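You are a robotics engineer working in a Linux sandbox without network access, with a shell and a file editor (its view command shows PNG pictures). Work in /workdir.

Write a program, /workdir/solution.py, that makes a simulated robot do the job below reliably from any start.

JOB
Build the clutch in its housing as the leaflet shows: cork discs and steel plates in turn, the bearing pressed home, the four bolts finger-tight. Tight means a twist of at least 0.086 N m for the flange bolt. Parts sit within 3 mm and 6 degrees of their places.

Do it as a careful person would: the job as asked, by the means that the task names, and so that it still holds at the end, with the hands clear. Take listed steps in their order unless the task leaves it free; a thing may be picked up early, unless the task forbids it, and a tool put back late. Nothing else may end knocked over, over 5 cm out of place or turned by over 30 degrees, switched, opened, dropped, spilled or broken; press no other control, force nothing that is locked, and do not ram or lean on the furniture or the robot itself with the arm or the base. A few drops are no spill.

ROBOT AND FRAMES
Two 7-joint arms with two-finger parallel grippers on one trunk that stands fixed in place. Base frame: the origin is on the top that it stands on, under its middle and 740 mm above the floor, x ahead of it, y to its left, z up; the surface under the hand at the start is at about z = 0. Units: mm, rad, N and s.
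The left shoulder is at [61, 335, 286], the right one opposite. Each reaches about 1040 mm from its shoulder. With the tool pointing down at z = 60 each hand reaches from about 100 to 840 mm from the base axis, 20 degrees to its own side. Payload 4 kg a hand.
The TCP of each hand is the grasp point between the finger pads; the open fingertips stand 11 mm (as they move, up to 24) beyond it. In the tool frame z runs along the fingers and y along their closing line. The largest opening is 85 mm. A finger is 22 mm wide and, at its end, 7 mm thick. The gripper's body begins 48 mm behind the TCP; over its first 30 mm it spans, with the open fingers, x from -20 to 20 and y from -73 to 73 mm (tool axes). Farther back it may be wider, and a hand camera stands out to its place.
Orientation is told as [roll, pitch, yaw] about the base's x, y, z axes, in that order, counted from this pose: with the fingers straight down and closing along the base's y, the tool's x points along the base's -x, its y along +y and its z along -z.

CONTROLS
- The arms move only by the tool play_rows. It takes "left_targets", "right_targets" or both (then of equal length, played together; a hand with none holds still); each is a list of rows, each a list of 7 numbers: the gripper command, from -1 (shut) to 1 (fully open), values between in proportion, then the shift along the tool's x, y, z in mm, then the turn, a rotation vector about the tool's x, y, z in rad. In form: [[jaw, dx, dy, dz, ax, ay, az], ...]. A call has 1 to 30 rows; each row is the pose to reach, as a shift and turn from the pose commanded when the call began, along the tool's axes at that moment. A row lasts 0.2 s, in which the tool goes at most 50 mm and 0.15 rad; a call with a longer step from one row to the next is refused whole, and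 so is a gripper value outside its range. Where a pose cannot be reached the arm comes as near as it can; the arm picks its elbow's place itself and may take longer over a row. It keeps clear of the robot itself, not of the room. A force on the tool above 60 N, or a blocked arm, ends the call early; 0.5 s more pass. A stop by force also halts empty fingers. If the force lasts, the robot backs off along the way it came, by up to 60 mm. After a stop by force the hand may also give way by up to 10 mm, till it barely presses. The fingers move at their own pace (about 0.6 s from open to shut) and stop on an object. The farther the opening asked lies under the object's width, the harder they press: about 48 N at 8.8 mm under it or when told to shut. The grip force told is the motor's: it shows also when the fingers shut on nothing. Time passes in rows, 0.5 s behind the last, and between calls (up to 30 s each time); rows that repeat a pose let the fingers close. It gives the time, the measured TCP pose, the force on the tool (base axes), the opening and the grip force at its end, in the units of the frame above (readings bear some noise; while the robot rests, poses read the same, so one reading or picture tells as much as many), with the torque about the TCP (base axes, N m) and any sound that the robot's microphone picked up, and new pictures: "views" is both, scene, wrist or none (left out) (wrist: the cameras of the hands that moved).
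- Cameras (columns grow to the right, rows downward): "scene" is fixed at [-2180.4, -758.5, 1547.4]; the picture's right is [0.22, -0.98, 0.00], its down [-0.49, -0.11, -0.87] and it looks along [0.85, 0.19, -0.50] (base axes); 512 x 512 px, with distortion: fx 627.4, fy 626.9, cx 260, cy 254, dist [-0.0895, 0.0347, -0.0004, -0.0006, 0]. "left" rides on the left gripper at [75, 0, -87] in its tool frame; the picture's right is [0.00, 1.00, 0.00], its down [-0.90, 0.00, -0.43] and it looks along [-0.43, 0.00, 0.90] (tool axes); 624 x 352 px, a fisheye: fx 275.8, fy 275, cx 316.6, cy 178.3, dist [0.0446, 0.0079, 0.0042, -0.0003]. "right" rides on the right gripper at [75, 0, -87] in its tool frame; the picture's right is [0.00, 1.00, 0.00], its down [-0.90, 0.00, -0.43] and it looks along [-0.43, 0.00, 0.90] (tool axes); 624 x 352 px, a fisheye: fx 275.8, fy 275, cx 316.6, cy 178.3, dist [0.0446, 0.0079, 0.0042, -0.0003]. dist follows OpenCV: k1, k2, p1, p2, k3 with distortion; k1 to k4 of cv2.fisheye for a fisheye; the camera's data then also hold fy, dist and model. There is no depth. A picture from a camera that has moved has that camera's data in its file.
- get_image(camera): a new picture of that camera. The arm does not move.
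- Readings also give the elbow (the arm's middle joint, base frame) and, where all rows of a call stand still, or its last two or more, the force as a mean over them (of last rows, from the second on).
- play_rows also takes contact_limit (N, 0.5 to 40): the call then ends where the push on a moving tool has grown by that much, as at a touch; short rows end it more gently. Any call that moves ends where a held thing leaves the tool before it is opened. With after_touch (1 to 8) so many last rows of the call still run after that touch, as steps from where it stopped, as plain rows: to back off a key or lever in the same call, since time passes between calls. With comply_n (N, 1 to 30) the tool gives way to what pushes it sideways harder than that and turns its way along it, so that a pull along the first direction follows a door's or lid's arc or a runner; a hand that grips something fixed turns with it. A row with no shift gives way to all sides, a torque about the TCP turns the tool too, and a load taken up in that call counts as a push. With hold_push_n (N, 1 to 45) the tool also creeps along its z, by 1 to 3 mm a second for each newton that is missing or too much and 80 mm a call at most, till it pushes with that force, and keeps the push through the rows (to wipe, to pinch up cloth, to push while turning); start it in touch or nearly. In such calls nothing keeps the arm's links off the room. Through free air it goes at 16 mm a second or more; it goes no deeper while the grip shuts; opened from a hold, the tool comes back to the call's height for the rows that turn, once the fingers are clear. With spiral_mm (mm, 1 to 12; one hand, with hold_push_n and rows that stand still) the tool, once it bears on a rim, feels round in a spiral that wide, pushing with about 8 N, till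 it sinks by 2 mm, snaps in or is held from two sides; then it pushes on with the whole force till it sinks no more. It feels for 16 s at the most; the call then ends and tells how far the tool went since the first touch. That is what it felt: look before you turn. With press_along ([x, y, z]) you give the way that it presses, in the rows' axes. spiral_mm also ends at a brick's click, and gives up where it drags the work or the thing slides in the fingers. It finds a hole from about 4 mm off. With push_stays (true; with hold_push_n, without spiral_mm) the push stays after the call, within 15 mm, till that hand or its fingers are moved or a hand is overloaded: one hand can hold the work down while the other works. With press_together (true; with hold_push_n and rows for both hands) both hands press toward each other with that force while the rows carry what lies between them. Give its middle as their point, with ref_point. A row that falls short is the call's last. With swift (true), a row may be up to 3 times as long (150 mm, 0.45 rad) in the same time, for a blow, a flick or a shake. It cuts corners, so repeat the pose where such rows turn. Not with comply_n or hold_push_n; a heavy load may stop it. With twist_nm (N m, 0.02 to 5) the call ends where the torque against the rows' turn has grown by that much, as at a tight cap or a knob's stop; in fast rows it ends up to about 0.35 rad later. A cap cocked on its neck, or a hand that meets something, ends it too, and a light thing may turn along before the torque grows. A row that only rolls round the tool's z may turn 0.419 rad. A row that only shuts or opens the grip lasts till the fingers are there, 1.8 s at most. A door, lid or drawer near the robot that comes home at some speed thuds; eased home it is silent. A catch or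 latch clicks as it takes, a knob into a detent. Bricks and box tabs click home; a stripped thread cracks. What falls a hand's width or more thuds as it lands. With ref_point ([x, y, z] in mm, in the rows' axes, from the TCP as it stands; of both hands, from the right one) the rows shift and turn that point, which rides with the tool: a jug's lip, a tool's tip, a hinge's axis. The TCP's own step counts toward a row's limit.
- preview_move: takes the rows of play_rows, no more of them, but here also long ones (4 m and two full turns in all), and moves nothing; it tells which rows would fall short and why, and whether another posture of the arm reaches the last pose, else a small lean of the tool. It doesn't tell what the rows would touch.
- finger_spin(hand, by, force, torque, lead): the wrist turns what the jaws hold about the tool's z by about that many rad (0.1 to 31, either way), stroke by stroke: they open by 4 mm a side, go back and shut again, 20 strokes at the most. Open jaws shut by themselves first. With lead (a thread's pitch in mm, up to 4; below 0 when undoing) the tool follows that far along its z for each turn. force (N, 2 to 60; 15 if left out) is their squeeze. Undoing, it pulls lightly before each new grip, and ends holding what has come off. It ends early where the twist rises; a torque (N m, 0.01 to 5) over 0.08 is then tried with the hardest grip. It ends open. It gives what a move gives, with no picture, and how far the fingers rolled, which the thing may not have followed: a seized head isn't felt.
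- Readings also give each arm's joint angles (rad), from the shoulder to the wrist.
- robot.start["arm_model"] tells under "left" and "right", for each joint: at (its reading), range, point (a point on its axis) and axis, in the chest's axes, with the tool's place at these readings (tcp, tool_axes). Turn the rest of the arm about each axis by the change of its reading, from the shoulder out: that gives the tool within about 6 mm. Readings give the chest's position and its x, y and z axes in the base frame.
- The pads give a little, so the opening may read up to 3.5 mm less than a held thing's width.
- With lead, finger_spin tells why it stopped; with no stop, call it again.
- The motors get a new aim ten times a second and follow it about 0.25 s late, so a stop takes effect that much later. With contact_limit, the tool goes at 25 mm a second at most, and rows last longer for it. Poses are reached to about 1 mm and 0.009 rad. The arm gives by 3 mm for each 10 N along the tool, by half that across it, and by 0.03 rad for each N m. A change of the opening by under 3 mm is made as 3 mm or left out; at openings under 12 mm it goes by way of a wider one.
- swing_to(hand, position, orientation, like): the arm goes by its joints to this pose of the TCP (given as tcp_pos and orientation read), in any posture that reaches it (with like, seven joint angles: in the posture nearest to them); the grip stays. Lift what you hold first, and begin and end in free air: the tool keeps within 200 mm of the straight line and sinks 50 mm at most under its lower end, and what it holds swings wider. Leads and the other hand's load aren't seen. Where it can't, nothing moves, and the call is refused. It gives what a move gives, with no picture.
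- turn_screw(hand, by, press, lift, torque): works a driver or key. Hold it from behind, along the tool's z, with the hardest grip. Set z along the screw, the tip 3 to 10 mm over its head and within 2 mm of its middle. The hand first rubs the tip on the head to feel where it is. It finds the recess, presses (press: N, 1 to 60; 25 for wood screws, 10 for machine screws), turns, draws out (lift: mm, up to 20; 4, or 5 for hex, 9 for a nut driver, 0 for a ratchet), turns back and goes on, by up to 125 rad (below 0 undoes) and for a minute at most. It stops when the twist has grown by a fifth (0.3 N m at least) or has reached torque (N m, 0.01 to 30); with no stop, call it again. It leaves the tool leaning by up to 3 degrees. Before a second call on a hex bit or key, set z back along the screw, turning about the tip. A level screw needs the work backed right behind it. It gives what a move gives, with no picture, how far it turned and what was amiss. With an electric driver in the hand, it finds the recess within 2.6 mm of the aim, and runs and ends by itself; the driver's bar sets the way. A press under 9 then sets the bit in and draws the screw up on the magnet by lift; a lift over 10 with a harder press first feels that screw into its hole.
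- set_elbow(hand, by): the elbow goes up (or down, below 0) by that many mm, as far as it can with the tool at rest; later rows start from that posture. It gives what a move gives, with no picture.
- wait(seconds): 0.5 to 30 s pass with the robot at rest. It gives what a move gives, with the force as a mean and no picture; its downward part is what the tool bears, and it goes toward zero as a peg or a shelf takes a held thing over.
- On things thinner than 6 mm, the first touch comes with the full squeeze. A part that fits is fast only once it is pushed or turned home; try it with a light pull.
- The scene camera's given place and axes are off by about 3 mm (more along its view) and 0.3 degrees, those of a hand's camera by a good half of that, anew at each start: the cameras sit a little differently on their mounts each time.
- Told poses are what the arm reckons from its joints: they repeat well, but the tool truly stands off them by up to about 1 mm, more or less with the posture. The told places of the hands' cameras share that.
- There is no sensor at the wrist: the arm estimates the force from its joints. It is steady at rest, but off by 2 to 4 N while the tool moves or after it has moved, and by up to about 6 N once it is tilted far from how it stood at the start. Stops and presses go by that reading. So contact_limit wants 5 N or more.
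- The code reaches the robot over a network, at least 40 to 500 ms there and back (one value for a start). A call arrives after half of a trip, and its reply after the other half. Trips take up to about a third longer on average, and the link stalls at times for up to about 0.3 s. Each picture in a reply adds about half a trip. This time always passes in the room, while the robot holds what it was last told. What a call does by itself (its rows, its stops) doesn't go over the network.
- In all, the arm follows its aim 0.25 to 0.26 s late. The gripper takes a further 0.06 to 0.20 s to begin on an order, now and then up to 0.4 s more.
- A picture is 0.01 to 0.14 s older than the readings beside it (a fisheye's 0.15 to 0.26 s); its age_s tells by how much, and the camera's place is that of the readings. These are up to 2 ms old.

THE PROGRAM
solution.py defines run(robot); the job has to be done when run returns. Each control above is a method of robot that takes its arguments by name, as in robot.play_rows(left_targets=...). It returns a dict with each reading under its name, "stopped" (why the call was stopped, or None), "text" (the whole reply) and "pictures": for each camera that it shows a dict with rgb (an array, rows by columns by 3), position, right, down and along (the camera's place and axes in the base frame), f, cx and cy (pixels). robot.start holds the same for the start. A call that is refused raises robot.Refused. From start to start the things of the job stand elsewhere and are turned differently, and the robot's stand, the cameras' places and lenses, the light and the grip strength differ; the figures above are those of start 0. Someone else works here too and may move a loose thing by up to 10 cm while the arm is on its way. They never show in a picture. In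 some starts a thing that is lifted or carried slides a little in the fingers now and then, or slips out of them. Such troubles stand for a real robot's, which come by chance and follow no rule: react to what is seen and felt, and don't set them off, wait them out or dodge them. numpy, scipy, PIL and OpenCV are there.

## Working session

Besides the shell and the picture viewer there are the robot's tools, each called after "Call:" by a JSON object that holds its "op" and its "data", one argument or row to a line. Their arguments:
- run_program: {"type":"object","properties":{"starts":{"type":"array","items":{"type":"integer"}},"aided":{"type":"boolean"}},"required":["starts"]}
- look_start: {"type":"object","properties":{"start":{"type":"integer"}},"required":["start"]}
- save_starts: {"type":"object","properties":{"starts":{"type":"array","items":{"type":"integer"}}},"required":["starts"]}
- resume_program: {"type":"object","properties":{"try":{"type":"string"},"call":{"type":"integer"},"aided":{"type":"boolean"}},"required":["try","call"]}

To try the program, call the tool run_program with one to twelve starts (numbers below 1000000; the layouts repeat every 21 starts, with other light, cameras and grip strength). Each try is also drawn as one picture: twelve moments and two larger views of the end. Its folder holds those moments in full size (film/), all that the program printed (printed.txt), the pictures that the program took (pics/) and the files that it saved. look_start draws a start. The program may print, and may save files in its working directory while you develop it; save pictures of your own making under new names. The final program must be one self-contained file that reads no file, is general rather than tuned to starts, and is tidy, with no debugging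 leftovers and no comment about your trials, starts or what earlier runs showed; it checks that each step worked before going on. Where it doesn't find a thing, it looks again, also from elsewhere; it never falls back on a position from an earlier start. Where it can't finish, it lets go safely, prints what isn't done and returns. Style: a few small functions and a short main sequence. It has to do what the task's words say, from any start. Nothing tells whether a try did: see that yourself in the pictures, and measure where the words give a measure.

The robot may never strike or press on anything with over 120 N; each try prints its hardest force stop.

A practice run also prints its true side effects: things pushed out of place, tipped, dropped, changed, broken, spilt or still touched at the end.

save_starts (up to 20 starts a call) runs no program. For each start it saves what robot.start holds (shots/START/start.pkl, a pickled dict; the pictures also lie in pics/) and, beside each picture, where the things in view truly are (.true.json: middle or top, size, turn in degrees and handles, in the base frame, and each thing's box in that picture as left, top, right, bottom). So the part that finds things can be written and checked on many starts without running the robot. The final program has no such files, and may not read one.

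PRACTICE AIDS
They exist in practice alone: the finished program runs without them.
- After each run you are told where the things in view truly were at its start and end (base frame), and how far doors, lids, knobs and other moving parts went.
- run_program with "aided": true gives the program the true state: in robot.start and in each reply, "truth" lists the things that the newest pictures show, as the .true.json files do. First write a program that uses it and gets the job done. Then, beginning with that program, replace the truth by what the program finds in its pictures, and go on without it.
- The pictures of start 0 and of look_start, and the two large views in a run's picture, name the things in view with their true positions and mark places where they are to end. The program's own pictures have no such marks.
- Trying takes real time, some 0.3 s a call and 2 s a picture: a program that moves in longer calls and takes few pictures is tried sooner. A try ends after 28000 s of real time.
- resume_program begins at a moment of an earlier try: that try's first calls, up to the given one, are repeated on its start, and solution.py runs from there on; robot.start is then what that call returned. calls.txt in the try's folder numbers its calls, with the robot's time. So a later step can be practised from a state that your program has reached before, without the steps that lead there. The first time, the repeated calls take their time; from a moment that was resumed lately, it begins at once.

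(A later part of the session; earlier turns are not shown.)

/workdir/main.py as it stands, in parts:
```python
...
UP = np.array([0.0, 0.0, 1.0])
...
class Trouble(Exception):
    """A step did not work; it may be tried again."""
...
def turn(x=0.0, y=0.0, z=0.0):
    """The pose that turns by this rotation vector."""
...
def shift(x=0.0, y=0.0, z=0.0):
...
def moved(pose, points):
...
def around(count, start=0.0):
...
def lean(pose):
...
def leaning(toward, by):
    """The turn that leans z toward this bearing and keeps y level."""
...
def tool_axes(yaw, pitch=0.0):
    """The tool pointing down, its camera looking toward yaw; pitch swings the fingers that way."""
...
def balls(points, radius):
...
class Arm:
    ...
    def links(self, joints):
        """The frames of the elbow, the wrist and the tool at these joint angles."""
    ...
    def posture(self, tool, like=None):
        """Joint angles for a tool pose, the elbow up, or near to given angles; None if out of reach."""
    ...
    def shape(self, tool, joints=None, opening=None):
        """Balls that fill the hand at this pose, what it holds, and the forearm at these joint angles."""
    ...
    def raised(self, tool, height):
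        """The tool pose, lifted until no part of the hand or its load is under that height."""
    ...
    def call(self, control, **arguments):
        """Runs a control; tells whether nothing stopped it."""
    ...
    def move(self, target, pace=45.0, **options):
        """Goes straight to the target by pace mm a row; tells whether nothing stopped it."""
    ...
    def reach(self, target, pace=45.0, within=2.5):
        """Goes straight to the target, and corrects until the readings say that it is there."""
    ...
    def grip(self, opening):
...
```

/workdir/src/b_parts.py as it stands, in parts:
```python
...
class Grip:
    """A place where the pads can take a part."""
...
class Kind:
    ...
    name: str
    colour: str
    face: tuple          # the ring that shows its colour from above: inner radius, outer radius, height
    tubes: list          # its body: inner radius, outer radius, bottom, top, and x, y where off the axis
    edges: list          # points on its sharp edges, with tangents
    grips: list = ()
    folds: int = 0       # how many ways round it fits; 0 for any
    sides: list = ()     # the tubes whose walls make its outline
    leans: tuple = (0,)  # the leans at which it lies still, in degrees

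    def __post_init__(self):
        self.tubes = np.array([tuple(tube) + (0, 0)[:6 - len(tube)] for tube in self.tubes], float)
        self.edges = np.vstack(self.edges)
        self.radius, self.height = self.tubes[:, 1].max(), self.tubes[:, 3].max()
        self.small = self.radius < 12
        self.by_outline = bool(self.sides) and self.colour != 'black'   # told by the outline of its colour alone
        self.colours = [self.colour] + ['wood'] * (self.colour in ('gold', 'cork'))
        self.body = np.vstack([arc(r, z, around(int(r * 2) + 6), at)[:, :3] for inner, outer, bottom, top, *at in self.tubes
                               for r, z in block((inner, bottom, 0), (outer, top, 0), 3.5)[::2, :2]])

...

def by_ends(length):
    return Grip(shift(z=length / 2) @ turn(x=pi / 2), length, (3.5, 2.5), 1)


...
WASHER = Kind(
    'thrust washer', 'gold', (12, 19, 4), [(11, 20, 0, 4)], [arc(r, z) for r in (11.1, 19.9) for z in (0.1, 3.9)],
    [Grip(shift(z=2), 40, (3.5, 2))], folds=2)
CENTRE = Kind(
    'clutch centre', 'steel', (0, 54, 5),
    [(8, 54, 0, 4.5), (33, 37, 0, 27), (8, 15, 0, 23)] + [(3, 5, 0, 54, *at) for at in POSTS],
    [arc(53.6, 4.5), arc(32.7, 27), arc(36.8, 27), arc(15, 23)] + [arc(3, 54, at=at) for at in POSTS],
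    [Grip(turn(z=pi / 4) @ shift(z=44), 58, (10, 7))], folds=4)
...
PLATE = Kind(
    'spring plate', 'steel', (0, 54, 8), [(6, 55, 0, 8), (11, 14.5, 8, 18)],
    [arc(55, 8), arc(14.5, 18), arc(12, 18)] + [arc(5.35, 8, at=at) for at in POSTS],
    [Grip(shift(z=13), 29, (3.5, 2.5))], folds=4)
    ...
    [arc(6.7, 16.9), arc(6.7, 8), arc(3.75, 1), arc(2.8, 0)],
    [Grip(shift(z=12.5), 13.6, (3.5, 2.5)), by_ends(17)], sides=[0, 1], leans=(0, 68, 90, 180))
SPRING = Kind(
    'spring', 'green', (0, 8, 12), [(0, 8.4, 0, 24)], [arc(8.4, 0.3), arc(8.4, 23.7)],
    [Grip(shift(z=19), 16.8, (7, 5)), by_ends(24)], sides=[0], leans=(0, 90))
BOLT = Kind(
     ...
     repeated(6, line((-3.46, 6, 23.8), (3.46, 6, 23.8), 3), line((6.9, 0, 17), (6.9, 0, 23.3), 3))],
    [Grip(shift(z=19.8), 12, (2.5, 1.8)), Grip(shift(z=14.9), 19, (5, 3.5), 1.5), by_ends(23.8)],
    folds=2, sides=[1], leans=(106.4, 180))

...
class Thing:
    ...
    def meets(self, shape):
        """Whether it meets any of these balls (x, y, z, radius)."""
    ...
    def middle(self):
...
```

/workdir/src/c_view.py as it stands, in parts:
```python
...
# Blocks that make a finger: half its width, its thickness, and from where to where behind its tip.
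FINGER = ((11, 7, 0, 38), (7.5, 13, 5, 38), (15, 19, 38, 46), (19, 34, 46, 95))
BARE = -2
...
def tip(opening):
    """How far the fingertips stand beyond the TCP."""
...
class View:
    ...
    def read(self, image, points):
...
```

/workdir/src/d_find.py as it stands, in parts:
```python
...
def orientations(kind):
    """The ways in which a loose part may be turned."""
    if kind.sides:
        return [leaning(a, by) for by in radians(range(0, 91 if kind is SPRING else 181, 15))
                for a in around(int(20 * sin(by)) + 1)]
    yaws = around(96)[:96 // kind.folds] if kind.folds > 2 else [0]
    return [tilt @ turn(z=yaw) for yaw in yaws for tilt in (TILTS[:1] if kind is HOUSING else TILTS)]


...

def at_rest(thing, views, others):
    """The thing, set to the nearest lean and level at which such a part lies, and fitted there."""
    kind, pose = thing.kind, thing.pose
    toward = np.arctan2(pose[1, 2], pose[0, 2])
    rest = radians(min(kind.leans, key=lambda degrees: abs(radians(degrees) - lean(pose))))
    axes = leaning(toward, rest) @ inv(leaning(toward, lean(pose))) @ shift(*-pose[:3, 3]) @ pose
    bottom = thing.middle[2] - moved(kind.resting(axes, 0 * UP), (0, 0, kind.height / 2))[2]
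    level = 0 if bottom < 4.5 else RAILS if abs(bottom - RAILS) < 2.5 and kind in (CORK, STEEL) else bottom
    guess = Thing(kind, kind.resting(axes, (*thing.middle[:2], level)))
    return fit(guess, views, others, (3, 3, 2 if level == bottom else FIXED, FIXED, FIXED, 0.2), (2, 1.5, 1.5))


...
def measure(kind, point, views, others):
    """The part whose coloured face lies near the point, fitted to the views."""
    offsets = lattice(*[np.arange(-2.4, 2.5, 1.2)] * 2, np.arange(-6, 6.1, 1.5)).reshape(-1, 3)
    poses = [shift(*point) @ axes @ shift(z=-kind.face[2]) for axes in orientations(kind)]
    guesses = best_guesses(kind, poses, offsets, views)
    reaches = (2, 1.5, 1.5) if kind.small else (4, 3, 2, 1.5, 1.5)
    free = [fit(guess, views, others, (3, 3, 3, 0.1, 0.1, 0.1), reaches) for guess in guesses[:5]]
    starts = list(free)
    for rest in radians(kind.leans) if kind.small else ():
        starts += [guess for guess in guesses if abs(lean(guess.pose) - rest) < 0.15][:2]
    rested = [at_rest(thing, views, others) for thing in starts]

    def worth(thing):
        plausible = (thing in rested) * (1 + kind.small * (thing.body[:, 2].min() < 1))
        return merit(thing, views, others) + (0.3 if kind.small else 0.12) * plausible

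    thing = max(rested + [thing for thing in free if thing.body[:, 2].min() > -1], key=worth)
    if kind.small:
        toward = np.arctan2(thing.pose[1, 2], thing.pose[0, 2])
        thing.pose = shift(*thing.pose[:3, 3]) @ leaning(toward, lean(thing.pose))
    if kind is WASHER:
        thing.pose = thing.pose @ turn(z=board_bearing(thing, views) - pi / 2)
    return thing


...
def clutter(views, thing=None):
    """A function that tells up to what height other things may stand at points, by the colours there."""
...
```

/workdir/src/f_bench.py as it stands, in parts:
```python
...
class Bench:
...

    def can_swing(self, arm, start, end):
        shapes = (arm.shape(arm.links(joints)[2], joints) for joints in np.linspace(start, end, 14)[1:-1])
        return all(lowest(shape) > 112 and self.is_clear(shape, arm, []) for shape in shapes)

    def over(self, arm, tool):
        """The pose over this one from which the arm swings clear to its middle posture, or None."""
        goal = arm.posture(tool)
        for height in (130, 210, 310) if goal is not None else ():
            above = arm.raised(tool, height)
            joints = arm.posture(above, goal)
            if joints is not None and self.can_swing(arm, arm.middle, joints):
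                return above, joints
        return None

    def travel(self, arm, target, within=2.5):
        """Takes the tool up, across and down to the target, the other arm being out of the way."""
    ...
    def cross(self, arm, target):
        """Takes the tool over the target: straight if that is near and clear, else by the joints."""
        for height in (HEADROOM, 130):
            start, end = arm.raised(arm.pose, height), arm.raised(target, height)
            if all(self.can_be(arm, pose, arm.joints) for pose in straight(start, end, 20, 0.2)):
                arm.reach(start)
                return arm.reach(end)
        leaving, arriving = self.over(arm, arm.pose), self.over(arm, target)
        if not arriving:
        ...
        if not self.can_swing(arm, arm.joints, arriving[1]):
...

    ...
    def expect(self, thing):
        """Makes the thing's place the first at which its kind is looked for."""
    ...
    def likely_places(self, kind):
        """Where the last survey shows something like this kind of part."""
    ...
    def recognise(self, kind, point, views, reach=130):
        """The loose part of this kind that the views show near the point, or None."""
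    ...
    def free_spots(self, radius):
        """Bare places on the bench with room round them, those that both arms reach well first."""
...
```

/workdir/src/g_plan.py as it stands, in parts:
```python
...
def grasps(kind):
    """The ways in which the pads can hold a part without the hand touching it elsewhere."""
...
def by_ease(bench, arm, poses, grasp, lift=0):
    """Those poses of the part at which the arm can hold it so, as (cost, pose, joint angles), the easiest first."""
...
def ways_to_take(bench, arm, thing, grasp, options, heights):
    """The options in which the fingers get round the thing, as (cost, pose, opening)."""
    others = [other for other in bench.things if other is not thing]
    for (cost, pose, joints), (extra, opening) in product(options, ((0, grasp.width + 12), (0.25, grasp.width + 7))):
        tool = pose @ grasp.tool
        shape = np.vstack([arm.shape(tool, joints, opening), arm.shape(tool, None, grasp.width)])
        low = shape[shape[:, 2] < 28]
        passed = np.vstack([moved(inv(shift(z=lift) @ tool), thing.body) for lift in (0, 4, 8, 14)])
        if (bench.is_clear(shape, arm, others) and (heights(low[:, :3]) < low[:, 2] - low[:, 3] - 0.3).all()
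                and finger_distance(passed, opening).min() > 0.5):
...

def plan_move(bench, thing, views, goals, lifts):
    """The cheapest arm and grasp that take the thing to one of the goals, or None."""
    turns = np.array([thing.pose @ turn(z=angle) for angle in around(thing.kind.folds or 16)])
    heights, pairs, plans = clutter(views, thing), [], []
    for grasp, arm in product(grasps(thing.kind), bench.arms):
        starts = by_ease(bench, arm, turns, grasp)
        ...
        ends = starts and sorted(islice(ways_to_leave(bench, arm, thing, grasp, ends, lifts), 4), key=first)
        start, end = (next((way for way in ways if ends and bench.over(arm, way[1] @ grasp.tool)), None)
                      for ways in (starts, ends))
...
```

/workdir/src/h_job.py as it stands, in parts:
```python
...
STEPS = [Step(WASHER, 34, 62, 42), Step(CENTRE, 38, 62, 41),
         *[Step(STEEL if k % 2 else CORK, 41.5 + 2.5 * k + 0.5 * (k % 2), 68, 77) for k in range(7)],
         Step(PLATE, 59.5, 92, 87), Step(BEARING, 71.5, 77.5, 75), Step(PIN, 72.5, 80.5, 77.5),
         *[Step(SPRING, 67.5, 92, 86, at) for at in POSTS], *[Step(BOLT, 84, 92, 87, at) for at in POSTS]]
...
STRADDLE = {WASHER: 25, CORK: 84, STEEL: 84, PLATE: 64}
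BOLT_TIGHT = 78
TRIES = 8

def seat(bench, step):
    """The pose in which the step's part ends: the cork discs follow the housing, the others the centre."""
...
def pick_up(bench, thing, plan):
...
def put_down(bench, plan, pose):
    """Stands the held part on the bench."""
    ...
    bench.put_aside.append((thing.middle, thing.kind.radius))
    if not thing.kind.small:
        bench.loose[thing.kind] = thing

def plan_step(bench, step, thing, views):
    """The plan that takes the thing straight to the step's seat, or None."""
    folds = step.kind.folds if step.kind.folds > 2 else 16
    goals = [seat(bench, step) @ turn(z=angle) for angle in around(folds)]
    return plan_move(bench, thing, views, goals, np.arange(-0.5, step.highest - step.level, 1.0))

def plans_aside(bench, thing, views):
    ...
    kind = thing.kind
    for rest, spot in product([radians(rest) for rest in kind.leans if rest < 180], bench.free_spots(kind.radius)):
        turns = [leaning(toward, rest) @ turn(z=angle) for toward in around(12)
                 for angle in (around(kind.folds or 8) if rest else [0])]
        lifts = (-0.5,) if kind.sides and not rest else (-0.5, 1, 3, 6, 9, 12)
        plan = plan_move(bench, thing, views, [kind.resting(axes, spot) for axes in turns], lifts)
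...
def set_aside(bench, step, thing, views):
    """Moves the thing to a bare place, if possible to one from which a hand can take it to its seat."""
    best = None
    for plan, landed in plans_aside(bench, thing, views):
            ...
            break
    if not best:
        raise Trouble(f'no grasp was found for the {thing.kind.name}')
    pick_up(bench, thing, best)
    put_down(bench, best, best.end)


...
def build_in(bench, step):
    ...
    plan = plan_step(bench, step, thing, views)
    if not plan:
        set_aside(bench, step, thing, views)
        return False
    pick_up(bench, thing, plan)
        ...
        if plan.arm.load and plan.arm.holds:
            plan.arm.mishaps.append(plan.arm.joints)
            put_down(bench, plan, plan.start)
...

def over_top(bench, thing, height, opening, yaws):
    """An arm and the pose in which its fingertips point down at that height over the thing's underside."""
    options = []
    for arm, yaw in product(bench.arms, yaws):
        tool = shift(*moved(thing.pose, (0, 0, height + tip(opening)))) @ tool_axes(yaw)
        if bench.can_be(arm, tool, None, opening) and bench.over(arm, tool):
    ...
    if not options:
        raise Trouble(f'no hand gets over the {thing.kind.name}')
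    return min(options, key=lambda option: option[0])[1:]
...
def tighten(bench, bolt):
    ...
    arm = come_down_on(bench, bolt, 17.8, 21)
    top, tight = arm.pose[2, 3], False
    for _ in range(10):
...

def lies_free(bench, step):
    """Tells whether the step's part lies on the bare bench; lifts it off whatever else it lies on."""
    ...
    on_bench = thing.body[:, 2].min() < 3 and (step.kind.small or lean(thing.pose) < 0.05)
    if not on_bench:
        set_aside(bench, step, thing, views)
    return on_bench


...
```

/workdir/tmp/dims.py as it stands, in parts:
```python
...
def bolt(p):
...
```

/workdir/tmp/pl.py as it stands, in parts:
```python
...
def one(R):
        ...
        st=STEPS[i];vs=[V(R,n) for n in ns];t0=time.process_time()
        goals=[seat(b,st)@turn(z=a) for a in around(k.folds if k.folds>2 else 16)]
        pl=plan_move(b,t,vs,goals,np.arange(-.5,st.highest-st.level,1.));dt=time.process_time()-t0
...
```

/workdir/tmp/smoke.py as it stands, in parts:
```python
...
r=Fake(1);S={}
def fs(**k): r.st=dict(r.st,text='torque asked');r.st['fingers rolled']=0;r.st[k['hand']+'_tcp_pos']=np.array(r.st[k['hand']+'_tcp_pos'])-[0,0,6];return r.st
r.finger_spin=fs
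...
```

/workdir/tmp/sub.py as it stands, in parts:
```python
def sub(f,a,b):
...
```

View /workdir/tmp/a.png

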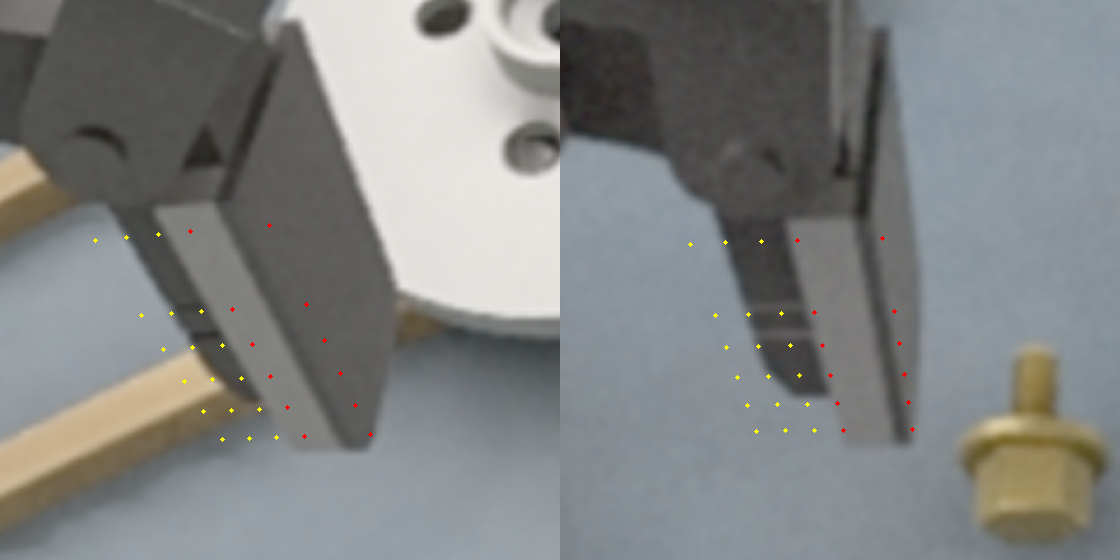

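```bash
cd /workdir/tmp; cat > a.py <<'E'
from sub import sub
sub('c_view.py',"FINGER = ((11, 7, 0, 38), (7.5, 13, 5, 38),","FINGER = ((11, 7, 0, 38), (7.5, 10.5, 6.5, 10), (7.5, 13, 10, 38),")
# rests
sub('b_parts.py',"    leans: tuple = (0,)  # the leans at which it lies still, in degrees\n","    rests: tuple = ((0, 0),)   # how it lies still: its lean, and its roll about its own axis, in degrees\n")
sub('b_parts.py',"""        self.edges = np.vstack(self.edges)
""","""        self.edges = np.vstack(self.edges)
        self.rests = [turn(y=by) @ turn(z=roll) for by, roll in radians(self.rests)]
""")
sub('b_parts.py',"sides=[0, 1], leans=(0, 68, 90, 180))","sides=[0, 1], rests=((0, 0), (68, 0), (90, 0), (180, 0)))")
sub('b_parts.py',"leans=(0, 90))","rests=((0, 0), (90, 0)))")
sub('b_parts.py',"""    [Grip(shift(z=19.8), 12, (2.5, 1.8)), Grip(shift(z=14.9), 19, (5, 3.5), 1.5), by_ends(23.8)],
    folds=2, sides=[1], leans=(106.4, 180))""","""    [Grip(shift(z=19.8), 12, (2.5, 1.8), 0.8), *[Grip(shift(z=14.9) @ turn(z=roll), 19, (5, 3.5)) for roll in (0, pi / 6)],
     by_ends(23.8), by_ends(23.8, pi / 6)],
    folds=6, sides=[1], rests=((106.4, 0), (112, 30), (180, 0)))""")
sub('b_parts.py',"""def by_ends(length):
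    return Grip(shift(z=length / 2) @ turn(x=pi / 2)""","""def by_ends(length, roll=0.0):
    return Grip(shift(z=length / 2) @ turn(z=roll) @ turn(x=pi / 2)""")
sub('b_parts.py',"40, (3.5, 2))], folds=2)","40, (3.5, 2))])")
s=open('/workdir/src/d_find.py').read();i=s.index('def at_rest');j=s.index('    bottom = thing.middle[2]')
s=s[:i]+'''def at_rest(thing, rest, views, others):
    """The thing, laid in this way on the nearest level on which such a part lies, and fitted there."""
    kind, pose = thing.kind, thing.pose
    toward = np.arctan2(pose[1, 2], pose[0, 2])
    axes = turn(z=toward) @ (rest if kind.small else inv(leaning(toward, lean(pose))) @ shift(*-pose[:3, 3]) @ pose)
'''+s[j:]
i=s.index('    starts = list(free)');j=s.index('    def worth')
s=s[:i]+'''    rested = []
    for rest in kind.rests:
        starts = [thing for thing in free if abs(lean(thing.pose) - lean(rest)) < 0.3][:3]
        starts += [guess for guess in guesses if abs(lean(guess.pose) - lean(rest)) < 0.15][:2]
        rested += [at_rest(thing, rest, views, others) for thing in starts]

'''+s[j:]
open('/workdir/src/d_find.py','w').write(s)
sub('d_find.py',"""    if kind.small:
        toward =""","""    if kind.small and thing not in rested:
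        toward =""")
sub('d_find.py',"if kind.folds > 2 else [0]","if kind.folds else [0]")
# bench
sub('f_bench.py',"""    def can_swing(self, arm, start, end):
        shapes = (arm.shape(arm.links(joints)[2], joints) for joints in np.linspace(start, end, 14)[1:-1])
""","""    def can_swing(self, arm, start, end, spare=0):
        shapes = (arm.shape(arm.links(joints)[2], joints) + (0, 0, 0, spare) for joints in np.linspace(start, end, 14)[1:-1])
""")
sub('f_bench.py',"def over(self, arm, tool):","def over(self, arm, tool, spare=3):")
sub('f_bench.py',"""            above = arm.raised(tool, height)
            joints = arm.posture(above, goal)
            if joints is not None and self.can_swing(arm, arm.middle, joints):""","""            above = arm.raised(tool, height + spare)
            joints = arm.posture(above, goal)
            if joints is not None and self.can_swing(arm, arm.middle, joints, spare):""")
sub('f_bench.py',"leaving, arriving = self.over(arm, arm.pose), self.over(arm, target)","leaving, arriving = self.over(arm, arm.pose, 0), self.over(arm, target) or self.over(arm, target, -2)")
# plan
sub('g_plan.py',"""    for (cost, pose, joints), (extra, opening) in product(options, ((0, grasp.width + 12), (0.25, grasp.width + 7))):
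        tool = pose @ grasp.tool
""","""    slack = 1 if thing.kind.small else -0.3
    for (cost, pose, joints), (extra, play) in product(options, ((0, 12), (0.25, 7), (0.8, 4.5))):
        tool, opening = pose @ grasp.tool, grasp.width + play
""")
sub('g_plan.py',"low[:, 3] - 0.3).all()","low[:, 3] + slack).all()")
sub('g_plan.py',"""def plan_move(bench, thing, views, goals, lifts):
    \"\"\"The cheapest arm and grasp that take the thing to one of the goals, or None.\"\"\"
    turns = np.array([thing.pose @ turn(z=angle) for angle in around(thing.kind.folds or 16)])
    heights, pairs, plans = clutter(views, thing), [], []
""","""def alike_poses(thing):
    \"\"\"The poses in which the thing lies just as it does. The washer is taken off its board only along that.\"\"\"
    on_board = thing.kind is WASHER and 10 < thing.pose[2, 3] < 25
    return np.array([thing.pose @ turn(z=angle) for angle in around(2 if on_board else thing.kind.folds or 16)])


def can_take(bench, thing, heights):
    return any(any(ways_to_take(bench, arm, thing, grasp, by_ease(bench, arm, alike_poses(thing), grasp), heights))
               for grasp, arm in product(grasps(thing.kind), bench.arms))


def can_bring(bench, arm, kind, grasp, pose):
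    \"\"\"Whether the arm has a clear way to that pose of a part that it holds so.\"\"\"
    arm.load = Thing(kind, inv(grasp.tool))
    way = bench.over(arm, shift(z=25) @ pose @ grasp.tool)
    arm.load = None
    return way is not None


def plan_move(bench, thing, views, goals, lifts):
    \"\"\"The cheapest arm and grasp that take the thing to one of the goals, or None.\"\"\"
    turns, heights, pairs, plans = alike_poses(thing), clutter(views, thing), [], []
""")
sub('g_plan.py',"bench.over(arm, way[1] @ grasp.tool)), None)","can_bring(bench, arm, thing.kind, grasp, way[1])), None)")
# job
sub('h_job.py',"""    if not thing.kind.small:
        bench.loose""","""    if thing.kind in (CENTRE, PLATE):
        bench.loose""")
sub('h_job.py',"""    folds = step.kind.folds if step.kind.folds > 2 else 16
    goals = [seat(bench, step) @ turn(z=angle) for angle in around(folds)]
""","""    goals = [seat(bench, step) @ turn(z=angle) for angle in around(step.kind.folds if step.kind.radius > 50 else 16)]
""")
sub('h_job.py',"""    for rest, spot in product([radians(rest) for rest in kind.leans if rest < 180], bench.free_spots(kind.radius)):
        turns = [leaning(toward, rest) @ turn(z=angle) for toward in around(12)
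                 for angle in (around(kind.folds or 8) if rest else [0])]
        lifts = (-0.5,) if kind.sides and not rest else""","""    for rest, spot in product([rest for rest in kind.rests if lean(rest) < 3], bench.free_spots(kind.radius)):
        turns = [turn(z=toward) @ rest @ turn(z=angle) for toward in around(12)
                 for angle in (around(kind.folds or 8) if lean(rest) else [0])]
        lifts = (-0.5,) if kind.sides and not lean(rest) else""")
sub('h_job.py',"""if possible to one from which a hand can take it to its seat.\"\"\"
""","""if possible one from which it can go to its seat; tells whether it could.\"\"\"
""")
sub('h_job.py',"""    if not best:
        raise Trouble(f'no grasp was found for the {thing.kind.name}')
    pick_up(bench, thing, best)
    put_down(bench, best, best.end)
""","""    if best:
        pick_up(bench, thing, best)
        put_down(bench, best, best.end)
    return best is not None


def drag_clear(bench, thing, views):
    \"\"\"Drags a light thing with the shut fingertips to where a hand gets round it; tells whether there is such a place.\"\"\"
    heights = clutter(views, thing)
    for distance, angle in product((12, 22, 35), around(8)) if thing.kind.radius < 50 else ():
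        way = shift(distance * cos(angle), distance * sin(angle))
        there = Thing(thing.kind, way @ thing.pose)
        body = balls(there.body + 2 * UP, 0.5)
        if ((heights(body[:, :3]) < body[:, 2]).all() and not any(other.meets(body) for other in bench.things)
                and can_take(bench, there, heights)):
            arm, tool = over_top(bench, np.r_[thing.middle[:2], thing.body[:, 2].max()], 0, around(16))
            arm.grip(0)
            bench.travel(arm, shift(z=10) @ tool)
            arm.move(shift(z=-3) @ tool, 3, contact_limit=6)
            arm.move(way @ arm.pose, 3, hold_push_n=6)
            arm.move(shift(z=40) @ arm.pose, 12)
            return True
    return False


def make_way(bench, step, thing, views):
    \"\"\"Moves a thing that cannot go to its seat from where it lies, or a small one that lies in the fingers' way.\"\"\"
    if set_aside(bench, step, thing, views):
        return
    for other in {step.kind: step for step in STEPS if step.kind.small and step.kind is not thing.kind}.values():
        near = bench.recognise(other.kind, thing.middle, views, thing.kind.radius + 30)
        if near:
            bench.expect(near)
            if set_aside(bench, other, near, views) or drag_clear(bench, near, views):
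                return
    if not drag_clear(bench, thing, views):
        leads = bench.likely_places(thing.kind)
        leads.append(leads.pop(0))
        raise Trouble(f'no grasp was found for the {thing.kind.name}')
""")
sub('h_job.py',"""    if not plan:
        set_aside(bench, step, thing, views)
""","""    if not plan:
        make_way(bench, step, thing, views)
""")
sub('h_job.py',"""    if not on_bench:
        set_aside(bench, step, thing, views)
    return on_bench
""","""    return on_bench or not set_aside(bench, step, thing, views)
""")
sub('h_job.py',"""    \"\"\"Tells whether the step's part lies on the bare bench; lifts it off whatever else it lies on.\"\"\"""","""    \"\"\"Lifts the step's part off whatever other part it lies on; tells whether there was no need or no way to.\"\"\"""")
sub('h_job.py',"plan.arm.mishaps.append(plan.arm.joints)","plan.arm.mishaps.append(plan.arm.posture(plan.end @ plan.grasp.tool))")
sub('h_job.py',"""def over_top(bench, thing, height, opening, yaws):
    \"\"\"An arm and the pose in which its fingertips point down at that height over the thing's underside.\"\"\"
""","""def over_top(bench, point, opening, yaws):
    \"\"\"An arm and the pose in which its fingertips point down, at the point.\"\"\"
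""")
sub('h_job.py',"tool = shift(*moved(thing.pose, (0, 0, height + tip(opening)))) @ tool_axes(yaw)","tool = shift(*point + tip(opening) * UP) @ tool_axes(yaw)")
sub('h_job.py',"raise Trouble(f'no hand gets over the {thing.kind.name}')","raise Trouble('no hand gets over the part')")
sub('h_job.py',"over_top(bench, thing, height, opening, yaws)\n    arm.grip","over_top(bench, moved(thing.pose, (0, 0, height)), opening, yaws)\n    arm.grip")
s=open('/workdir/src/h_job.py').read();i=s.index("    top, tight = arm.pose[2, 3], False");j=s.index('def lies_free')
s=s[:i]+'''    on_head, stalled = inv(bolt.pose) @ arm.pose, False
    for _ in range(8):
        arm.call(arm.robot.finger_spin, hand=arm.side, by=12, lead=THREAD, torque=0.17)
        if 'hold nothing' in arm.reply['text']:
            break
        rolled = abs(arm.reply['fingers rolled'])
        bolt.pose[2, 3] = max(BOLT_TIGHT, bolt.pose[2, 3] - THREAD * rolled / (2 * pi))
        stalled = 'torque asked' in arm.reply['text'] and rolled < 0.15
        if stalled:
            break
        arm.reach(bolt.pose @ on_head, 4, within=0.6)
    arm.move(shift(z=35) @ arm.pose, 12)
    return stalled and bolt.pose[2, 3] < BOLT_TIGHT + 2


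'''+s[j:]
open('/workdir/src/h_job.py','w').write(s)
sub('h_job.py',"BOLT_TIGHT = 78\n","BOLT_TIGHT, THREAD = 78, 1.0\n")
sub('/workdir/tmp/pl.py',"around(k.folds if k.folds>2 else 16)","around(k.folds if k.radius>50 else 16)")
sub('/workdir/tmp/smoke.py',"r.st['fingers rolled']=0;","S['k']=S.get('k',0)+1;r.st['fingers rolled']=12*(S['k']%4>0);")
E
python3 a.py; cd ..; sh build.sh; cd tmp; time python3 ev.py 2>&1 | grep -v 'no truth'; time python3 pl.py
```

```text
thrust washer 13 of 13 mean [0.48 0.39 0.54 0.   0.75 1.   0.54] min [0.7 1. ]
clutch centre 13 of 13 mean [0.35 0.41 0.07 0.02 0.82 0.65 4.69] min [0.75 0.58]
cork disc 13 of 13 mean [0.44 0.39 0.44 0.   0.77 0.82 1.51] min [0.54 0.76]
   MISS steel plate 017_start4 [33, 34] [396. -65.  13.] 0
   MISS steel plate 017_start5 [31, 32] [396. -65.  13.] 0
   MISS steel plate 017_start9 [31, 32] [ 253. -466.   13.] 0
   OFF 017_start17 [27, 28] steel plate [ 274.6 -161.    12.8] lean 0.0 yaw 6.6 s0.55 [276.0, -159.0, 13.0] 0
steel plate 36 of 39 mean [0.58 0.49 0.1  0.   0.81 0.98 1.28] min [0.43 0.71]
spring plate 13 of 13 mean [0.49 0.54 0.26 0.12 0.86 0.79 3.24] min [0.69 0.77]
   OFF 017_start17 [33, 34] bearing [ 526.9 -110.2    4.5] lean 0.0 yaw -142.3 s0.73 [527.0, -108.0, 5.0] 0
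bearing 13 of 13 mean [0.67 0.53 0.5  0.   0.74 0.98 0.48] min [0.66 0.93]
lifter pin 13 of 13 mean [0.39 0.54 0.51 0.08 0.84 0.82 1.84] min [0.65 0.72]
   MISS spring 017_start0 [39, 40] [ 81. -45.  12.] 0
spring 51 of 52 mean [0.5  0.49 0.05 0.   0.7  0.83 0.65] min [0.46 0.78]
   OFF 017_start7 [15, 16] flange bolt [ 350.2 -842.8   10.3] lean 112.0 yaw 2.1 s0.60 [351.0, -843.0, 10.0] 107
   OFF 017_start11 [19, 20] flange bolt [ 492.3 -474.5   10.3] lean 112.0 yaw 78.5 s0.74 [492.0, -474.0, 10.0] 107
   OFF 017_start17 [23, 24] flange bolt [   1.9 -217.9   10.2] lean 106.4 yaw 126.3 s0.80 [4.0, -217.0, 10.0] 107
flange bolt 44 of 52 mean [0.48 0.41 0.22 0.77 0.71 0.81 2.25] min [0.59 0.74]
{'thrust washer': 240, 'clutch centre': 110, 'cork disc': 126, 'steel plate': 42, 'spring plate': 32, 'bearing': 240, 'lifter pin': 480, 'spring': 480, 'flange bolt': 998}
== thrust washer 13 none 0
   5 [391. 541.  18.] l0 l w40 o52 tilt0>tilt0 z36.7 c1.1 0.4s
== clutch centre 13 none 0
   14 [ 466. -310.   27.] l0 l w58 o70 tilt15>tilt15 z37.8 c1.5 0.6s
== cork disc 13 none 0
   5 [246. 265.  13.] l0 r w13 o25 tilt0>tilt0 z73.2 c1.9 1.5s
== steel plate 36 none 5
   0 [ 205. -411.   13.] l0 r w18 o30 tilt18u>tilt18u z76.1 c4.6 1.3s
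   20 [ 396. -366.   13.] l0 NONE STUCK 15.7s
   7 [ 244. -465.   13.] l0 NONE STUCK 7.5s
   11 [ 400. -253.   13.] l0 NONE STUCK 23.9s
   16 [ 266. -266.   13.] l0 NONE STUCK 23.0s
   18 [ 197. -315.   14.] l0 NONE STUCK 13.6s
== spring plate 13 none 0
   14 [ 169. -500.   17.] l9 r w29 o41 tilt15u>tilt15u z79.3 c3.6 0.6s
== bearing 13 none 5
   20 [ 497. -587.    4.] l0 r w22 o34 tilt0>tilt0 z74.5 c1.6 0.5s
   0 [ 432. -705.    4.] l0 NONE | r w22 tilt0>tilt0 [474.  14.   4.] l0 OK c0.8 2.7s
   7 [  72. -687.    4.] l0 NONE | r w22 tilt0>tilt0 [520. -38.   4.] l0 OK c1.0 7.1s
   9 [ 490. -588.    4.] l0 NONE | r w22 tilt0>tilt0 [626.  34.   4.] l0 OK c1.7 8.2s
   14 [ 268. -826.    4.] l0 NONE | r w22 tilt0>tilt0 [598. -26.   4.] l0 OK c1.1 7.2s
   18 [  92. -409.    5.] l0 NONE | r w22 tilt60>tilt60 [478. 128.   4.] l0 OK c0.9 3.4s
== lifter pin 13 none 2
   0 [ 198. -561.    7.] l90 r w13.6 o25.6 tilt15>tilt75u z76.1 c4.8 0.6s
   1 [ 252. -182.    6.] l68 NONE STUCK 15.4s
   7 [ 390. -373.    8.] l180 NONE | l w13.6 tilt45>tilt45u [338. 216.   7.] l90 OK c3.2 5.4s
== spring 51 none 0
   11 [504. 356.   8.] l90 l w16.8 o28.8 tilt15u>tilt75 z80.4 c3.2 2.1s
== flange bolt 52 none 12
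   4 [ 578. -289.   10.] l106 r w12 o24 tilt16>tilt90u z86.7 c5.2 5.6s
   0 [ 582. -527.   10.] l106 NONE | r w19 tilt14u>tilt14u [472.  12.  10.] l106 OK c3.5 5.5s
   5 [ 205. -426.   10.] l106 NONE | r w19 tilt29>tilt29 [ 516. -118.   10.] l106 OK c3.1 5.2s
   5 [ 135. -270.   10.] l112 NONE | l w19 tilt38>tilt49 [ 516. -118.   10.] l106 OK c3.5 4.3s
   5 [129. -44.  10.] l106 NONE | l w19 tilt14u>tilt14u [ 516. -118.   10.] l106 OK c3.5 7.7s
   9 [  82. -411.   10.] l106 NONE | r w23.8 tilt61>tilt16 [348. 242.  10.] l106 OK c2.9 9.8s
   16 [ 313. -620.   10.] l106 NONE | r w19 tilt1>tilt58 [120. -36.  10.] l106 OK c3.0 5.5s
   16 [  44. -596.   10.] l106 NONE | r w19 tilt14>tilt14 [528. 104.  10.] l106 OK c3.4 8.7s
   17 [ 107. -249.   10.] l106 NONE | l w19 tilt44>tilt44 [512. 104.  10.] l106 OK c3.0 10.8s
   17 [   2. -218.   10.] l106 NONE | r w19 tilt29u>tilt57u [120. -36.  10.] l106 OK c3.5 6.5s
   18 [ 457. -704.   10.] l106 NONE | r w19 tilt1>tilt1 [474. 124.  10.] l106 OK c3.5 9.1s
   18 [ 215. -637.   10.] l112 NONE | r w19 tilt8u>tilt31u [474. 124.  10.] l106 OK c3.5 3.4s
   18 [  93. -237.   10.] l106 NONE | l w19 tilt14u>tilt14u [474. 124.  10.] l106 OK c3.2 5.9s
real	3m21.012s
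user	6m5.528s
sys	0m4.794s

real	3m34.908s
user	6m53.289s
sys	0m5.063s
```

```bash
cd /workdir; ls; wc -l src/*.py
```

```text
__pycache__
build.sh
dev.py
exp.py
harness.py
lab.py
lg
main.py
old
pics
runs
shots
solution.py
src
start0
tmp
  108 src/a_geometry.py
  168 src/b_parts.py
  212 src/c_view.py
  184 src/d_find.py
  175 src/e_arm.py
  216 src/f_bench.py
  118 src/g_plan.py
  346 src/h_job.py
 1527 total
```

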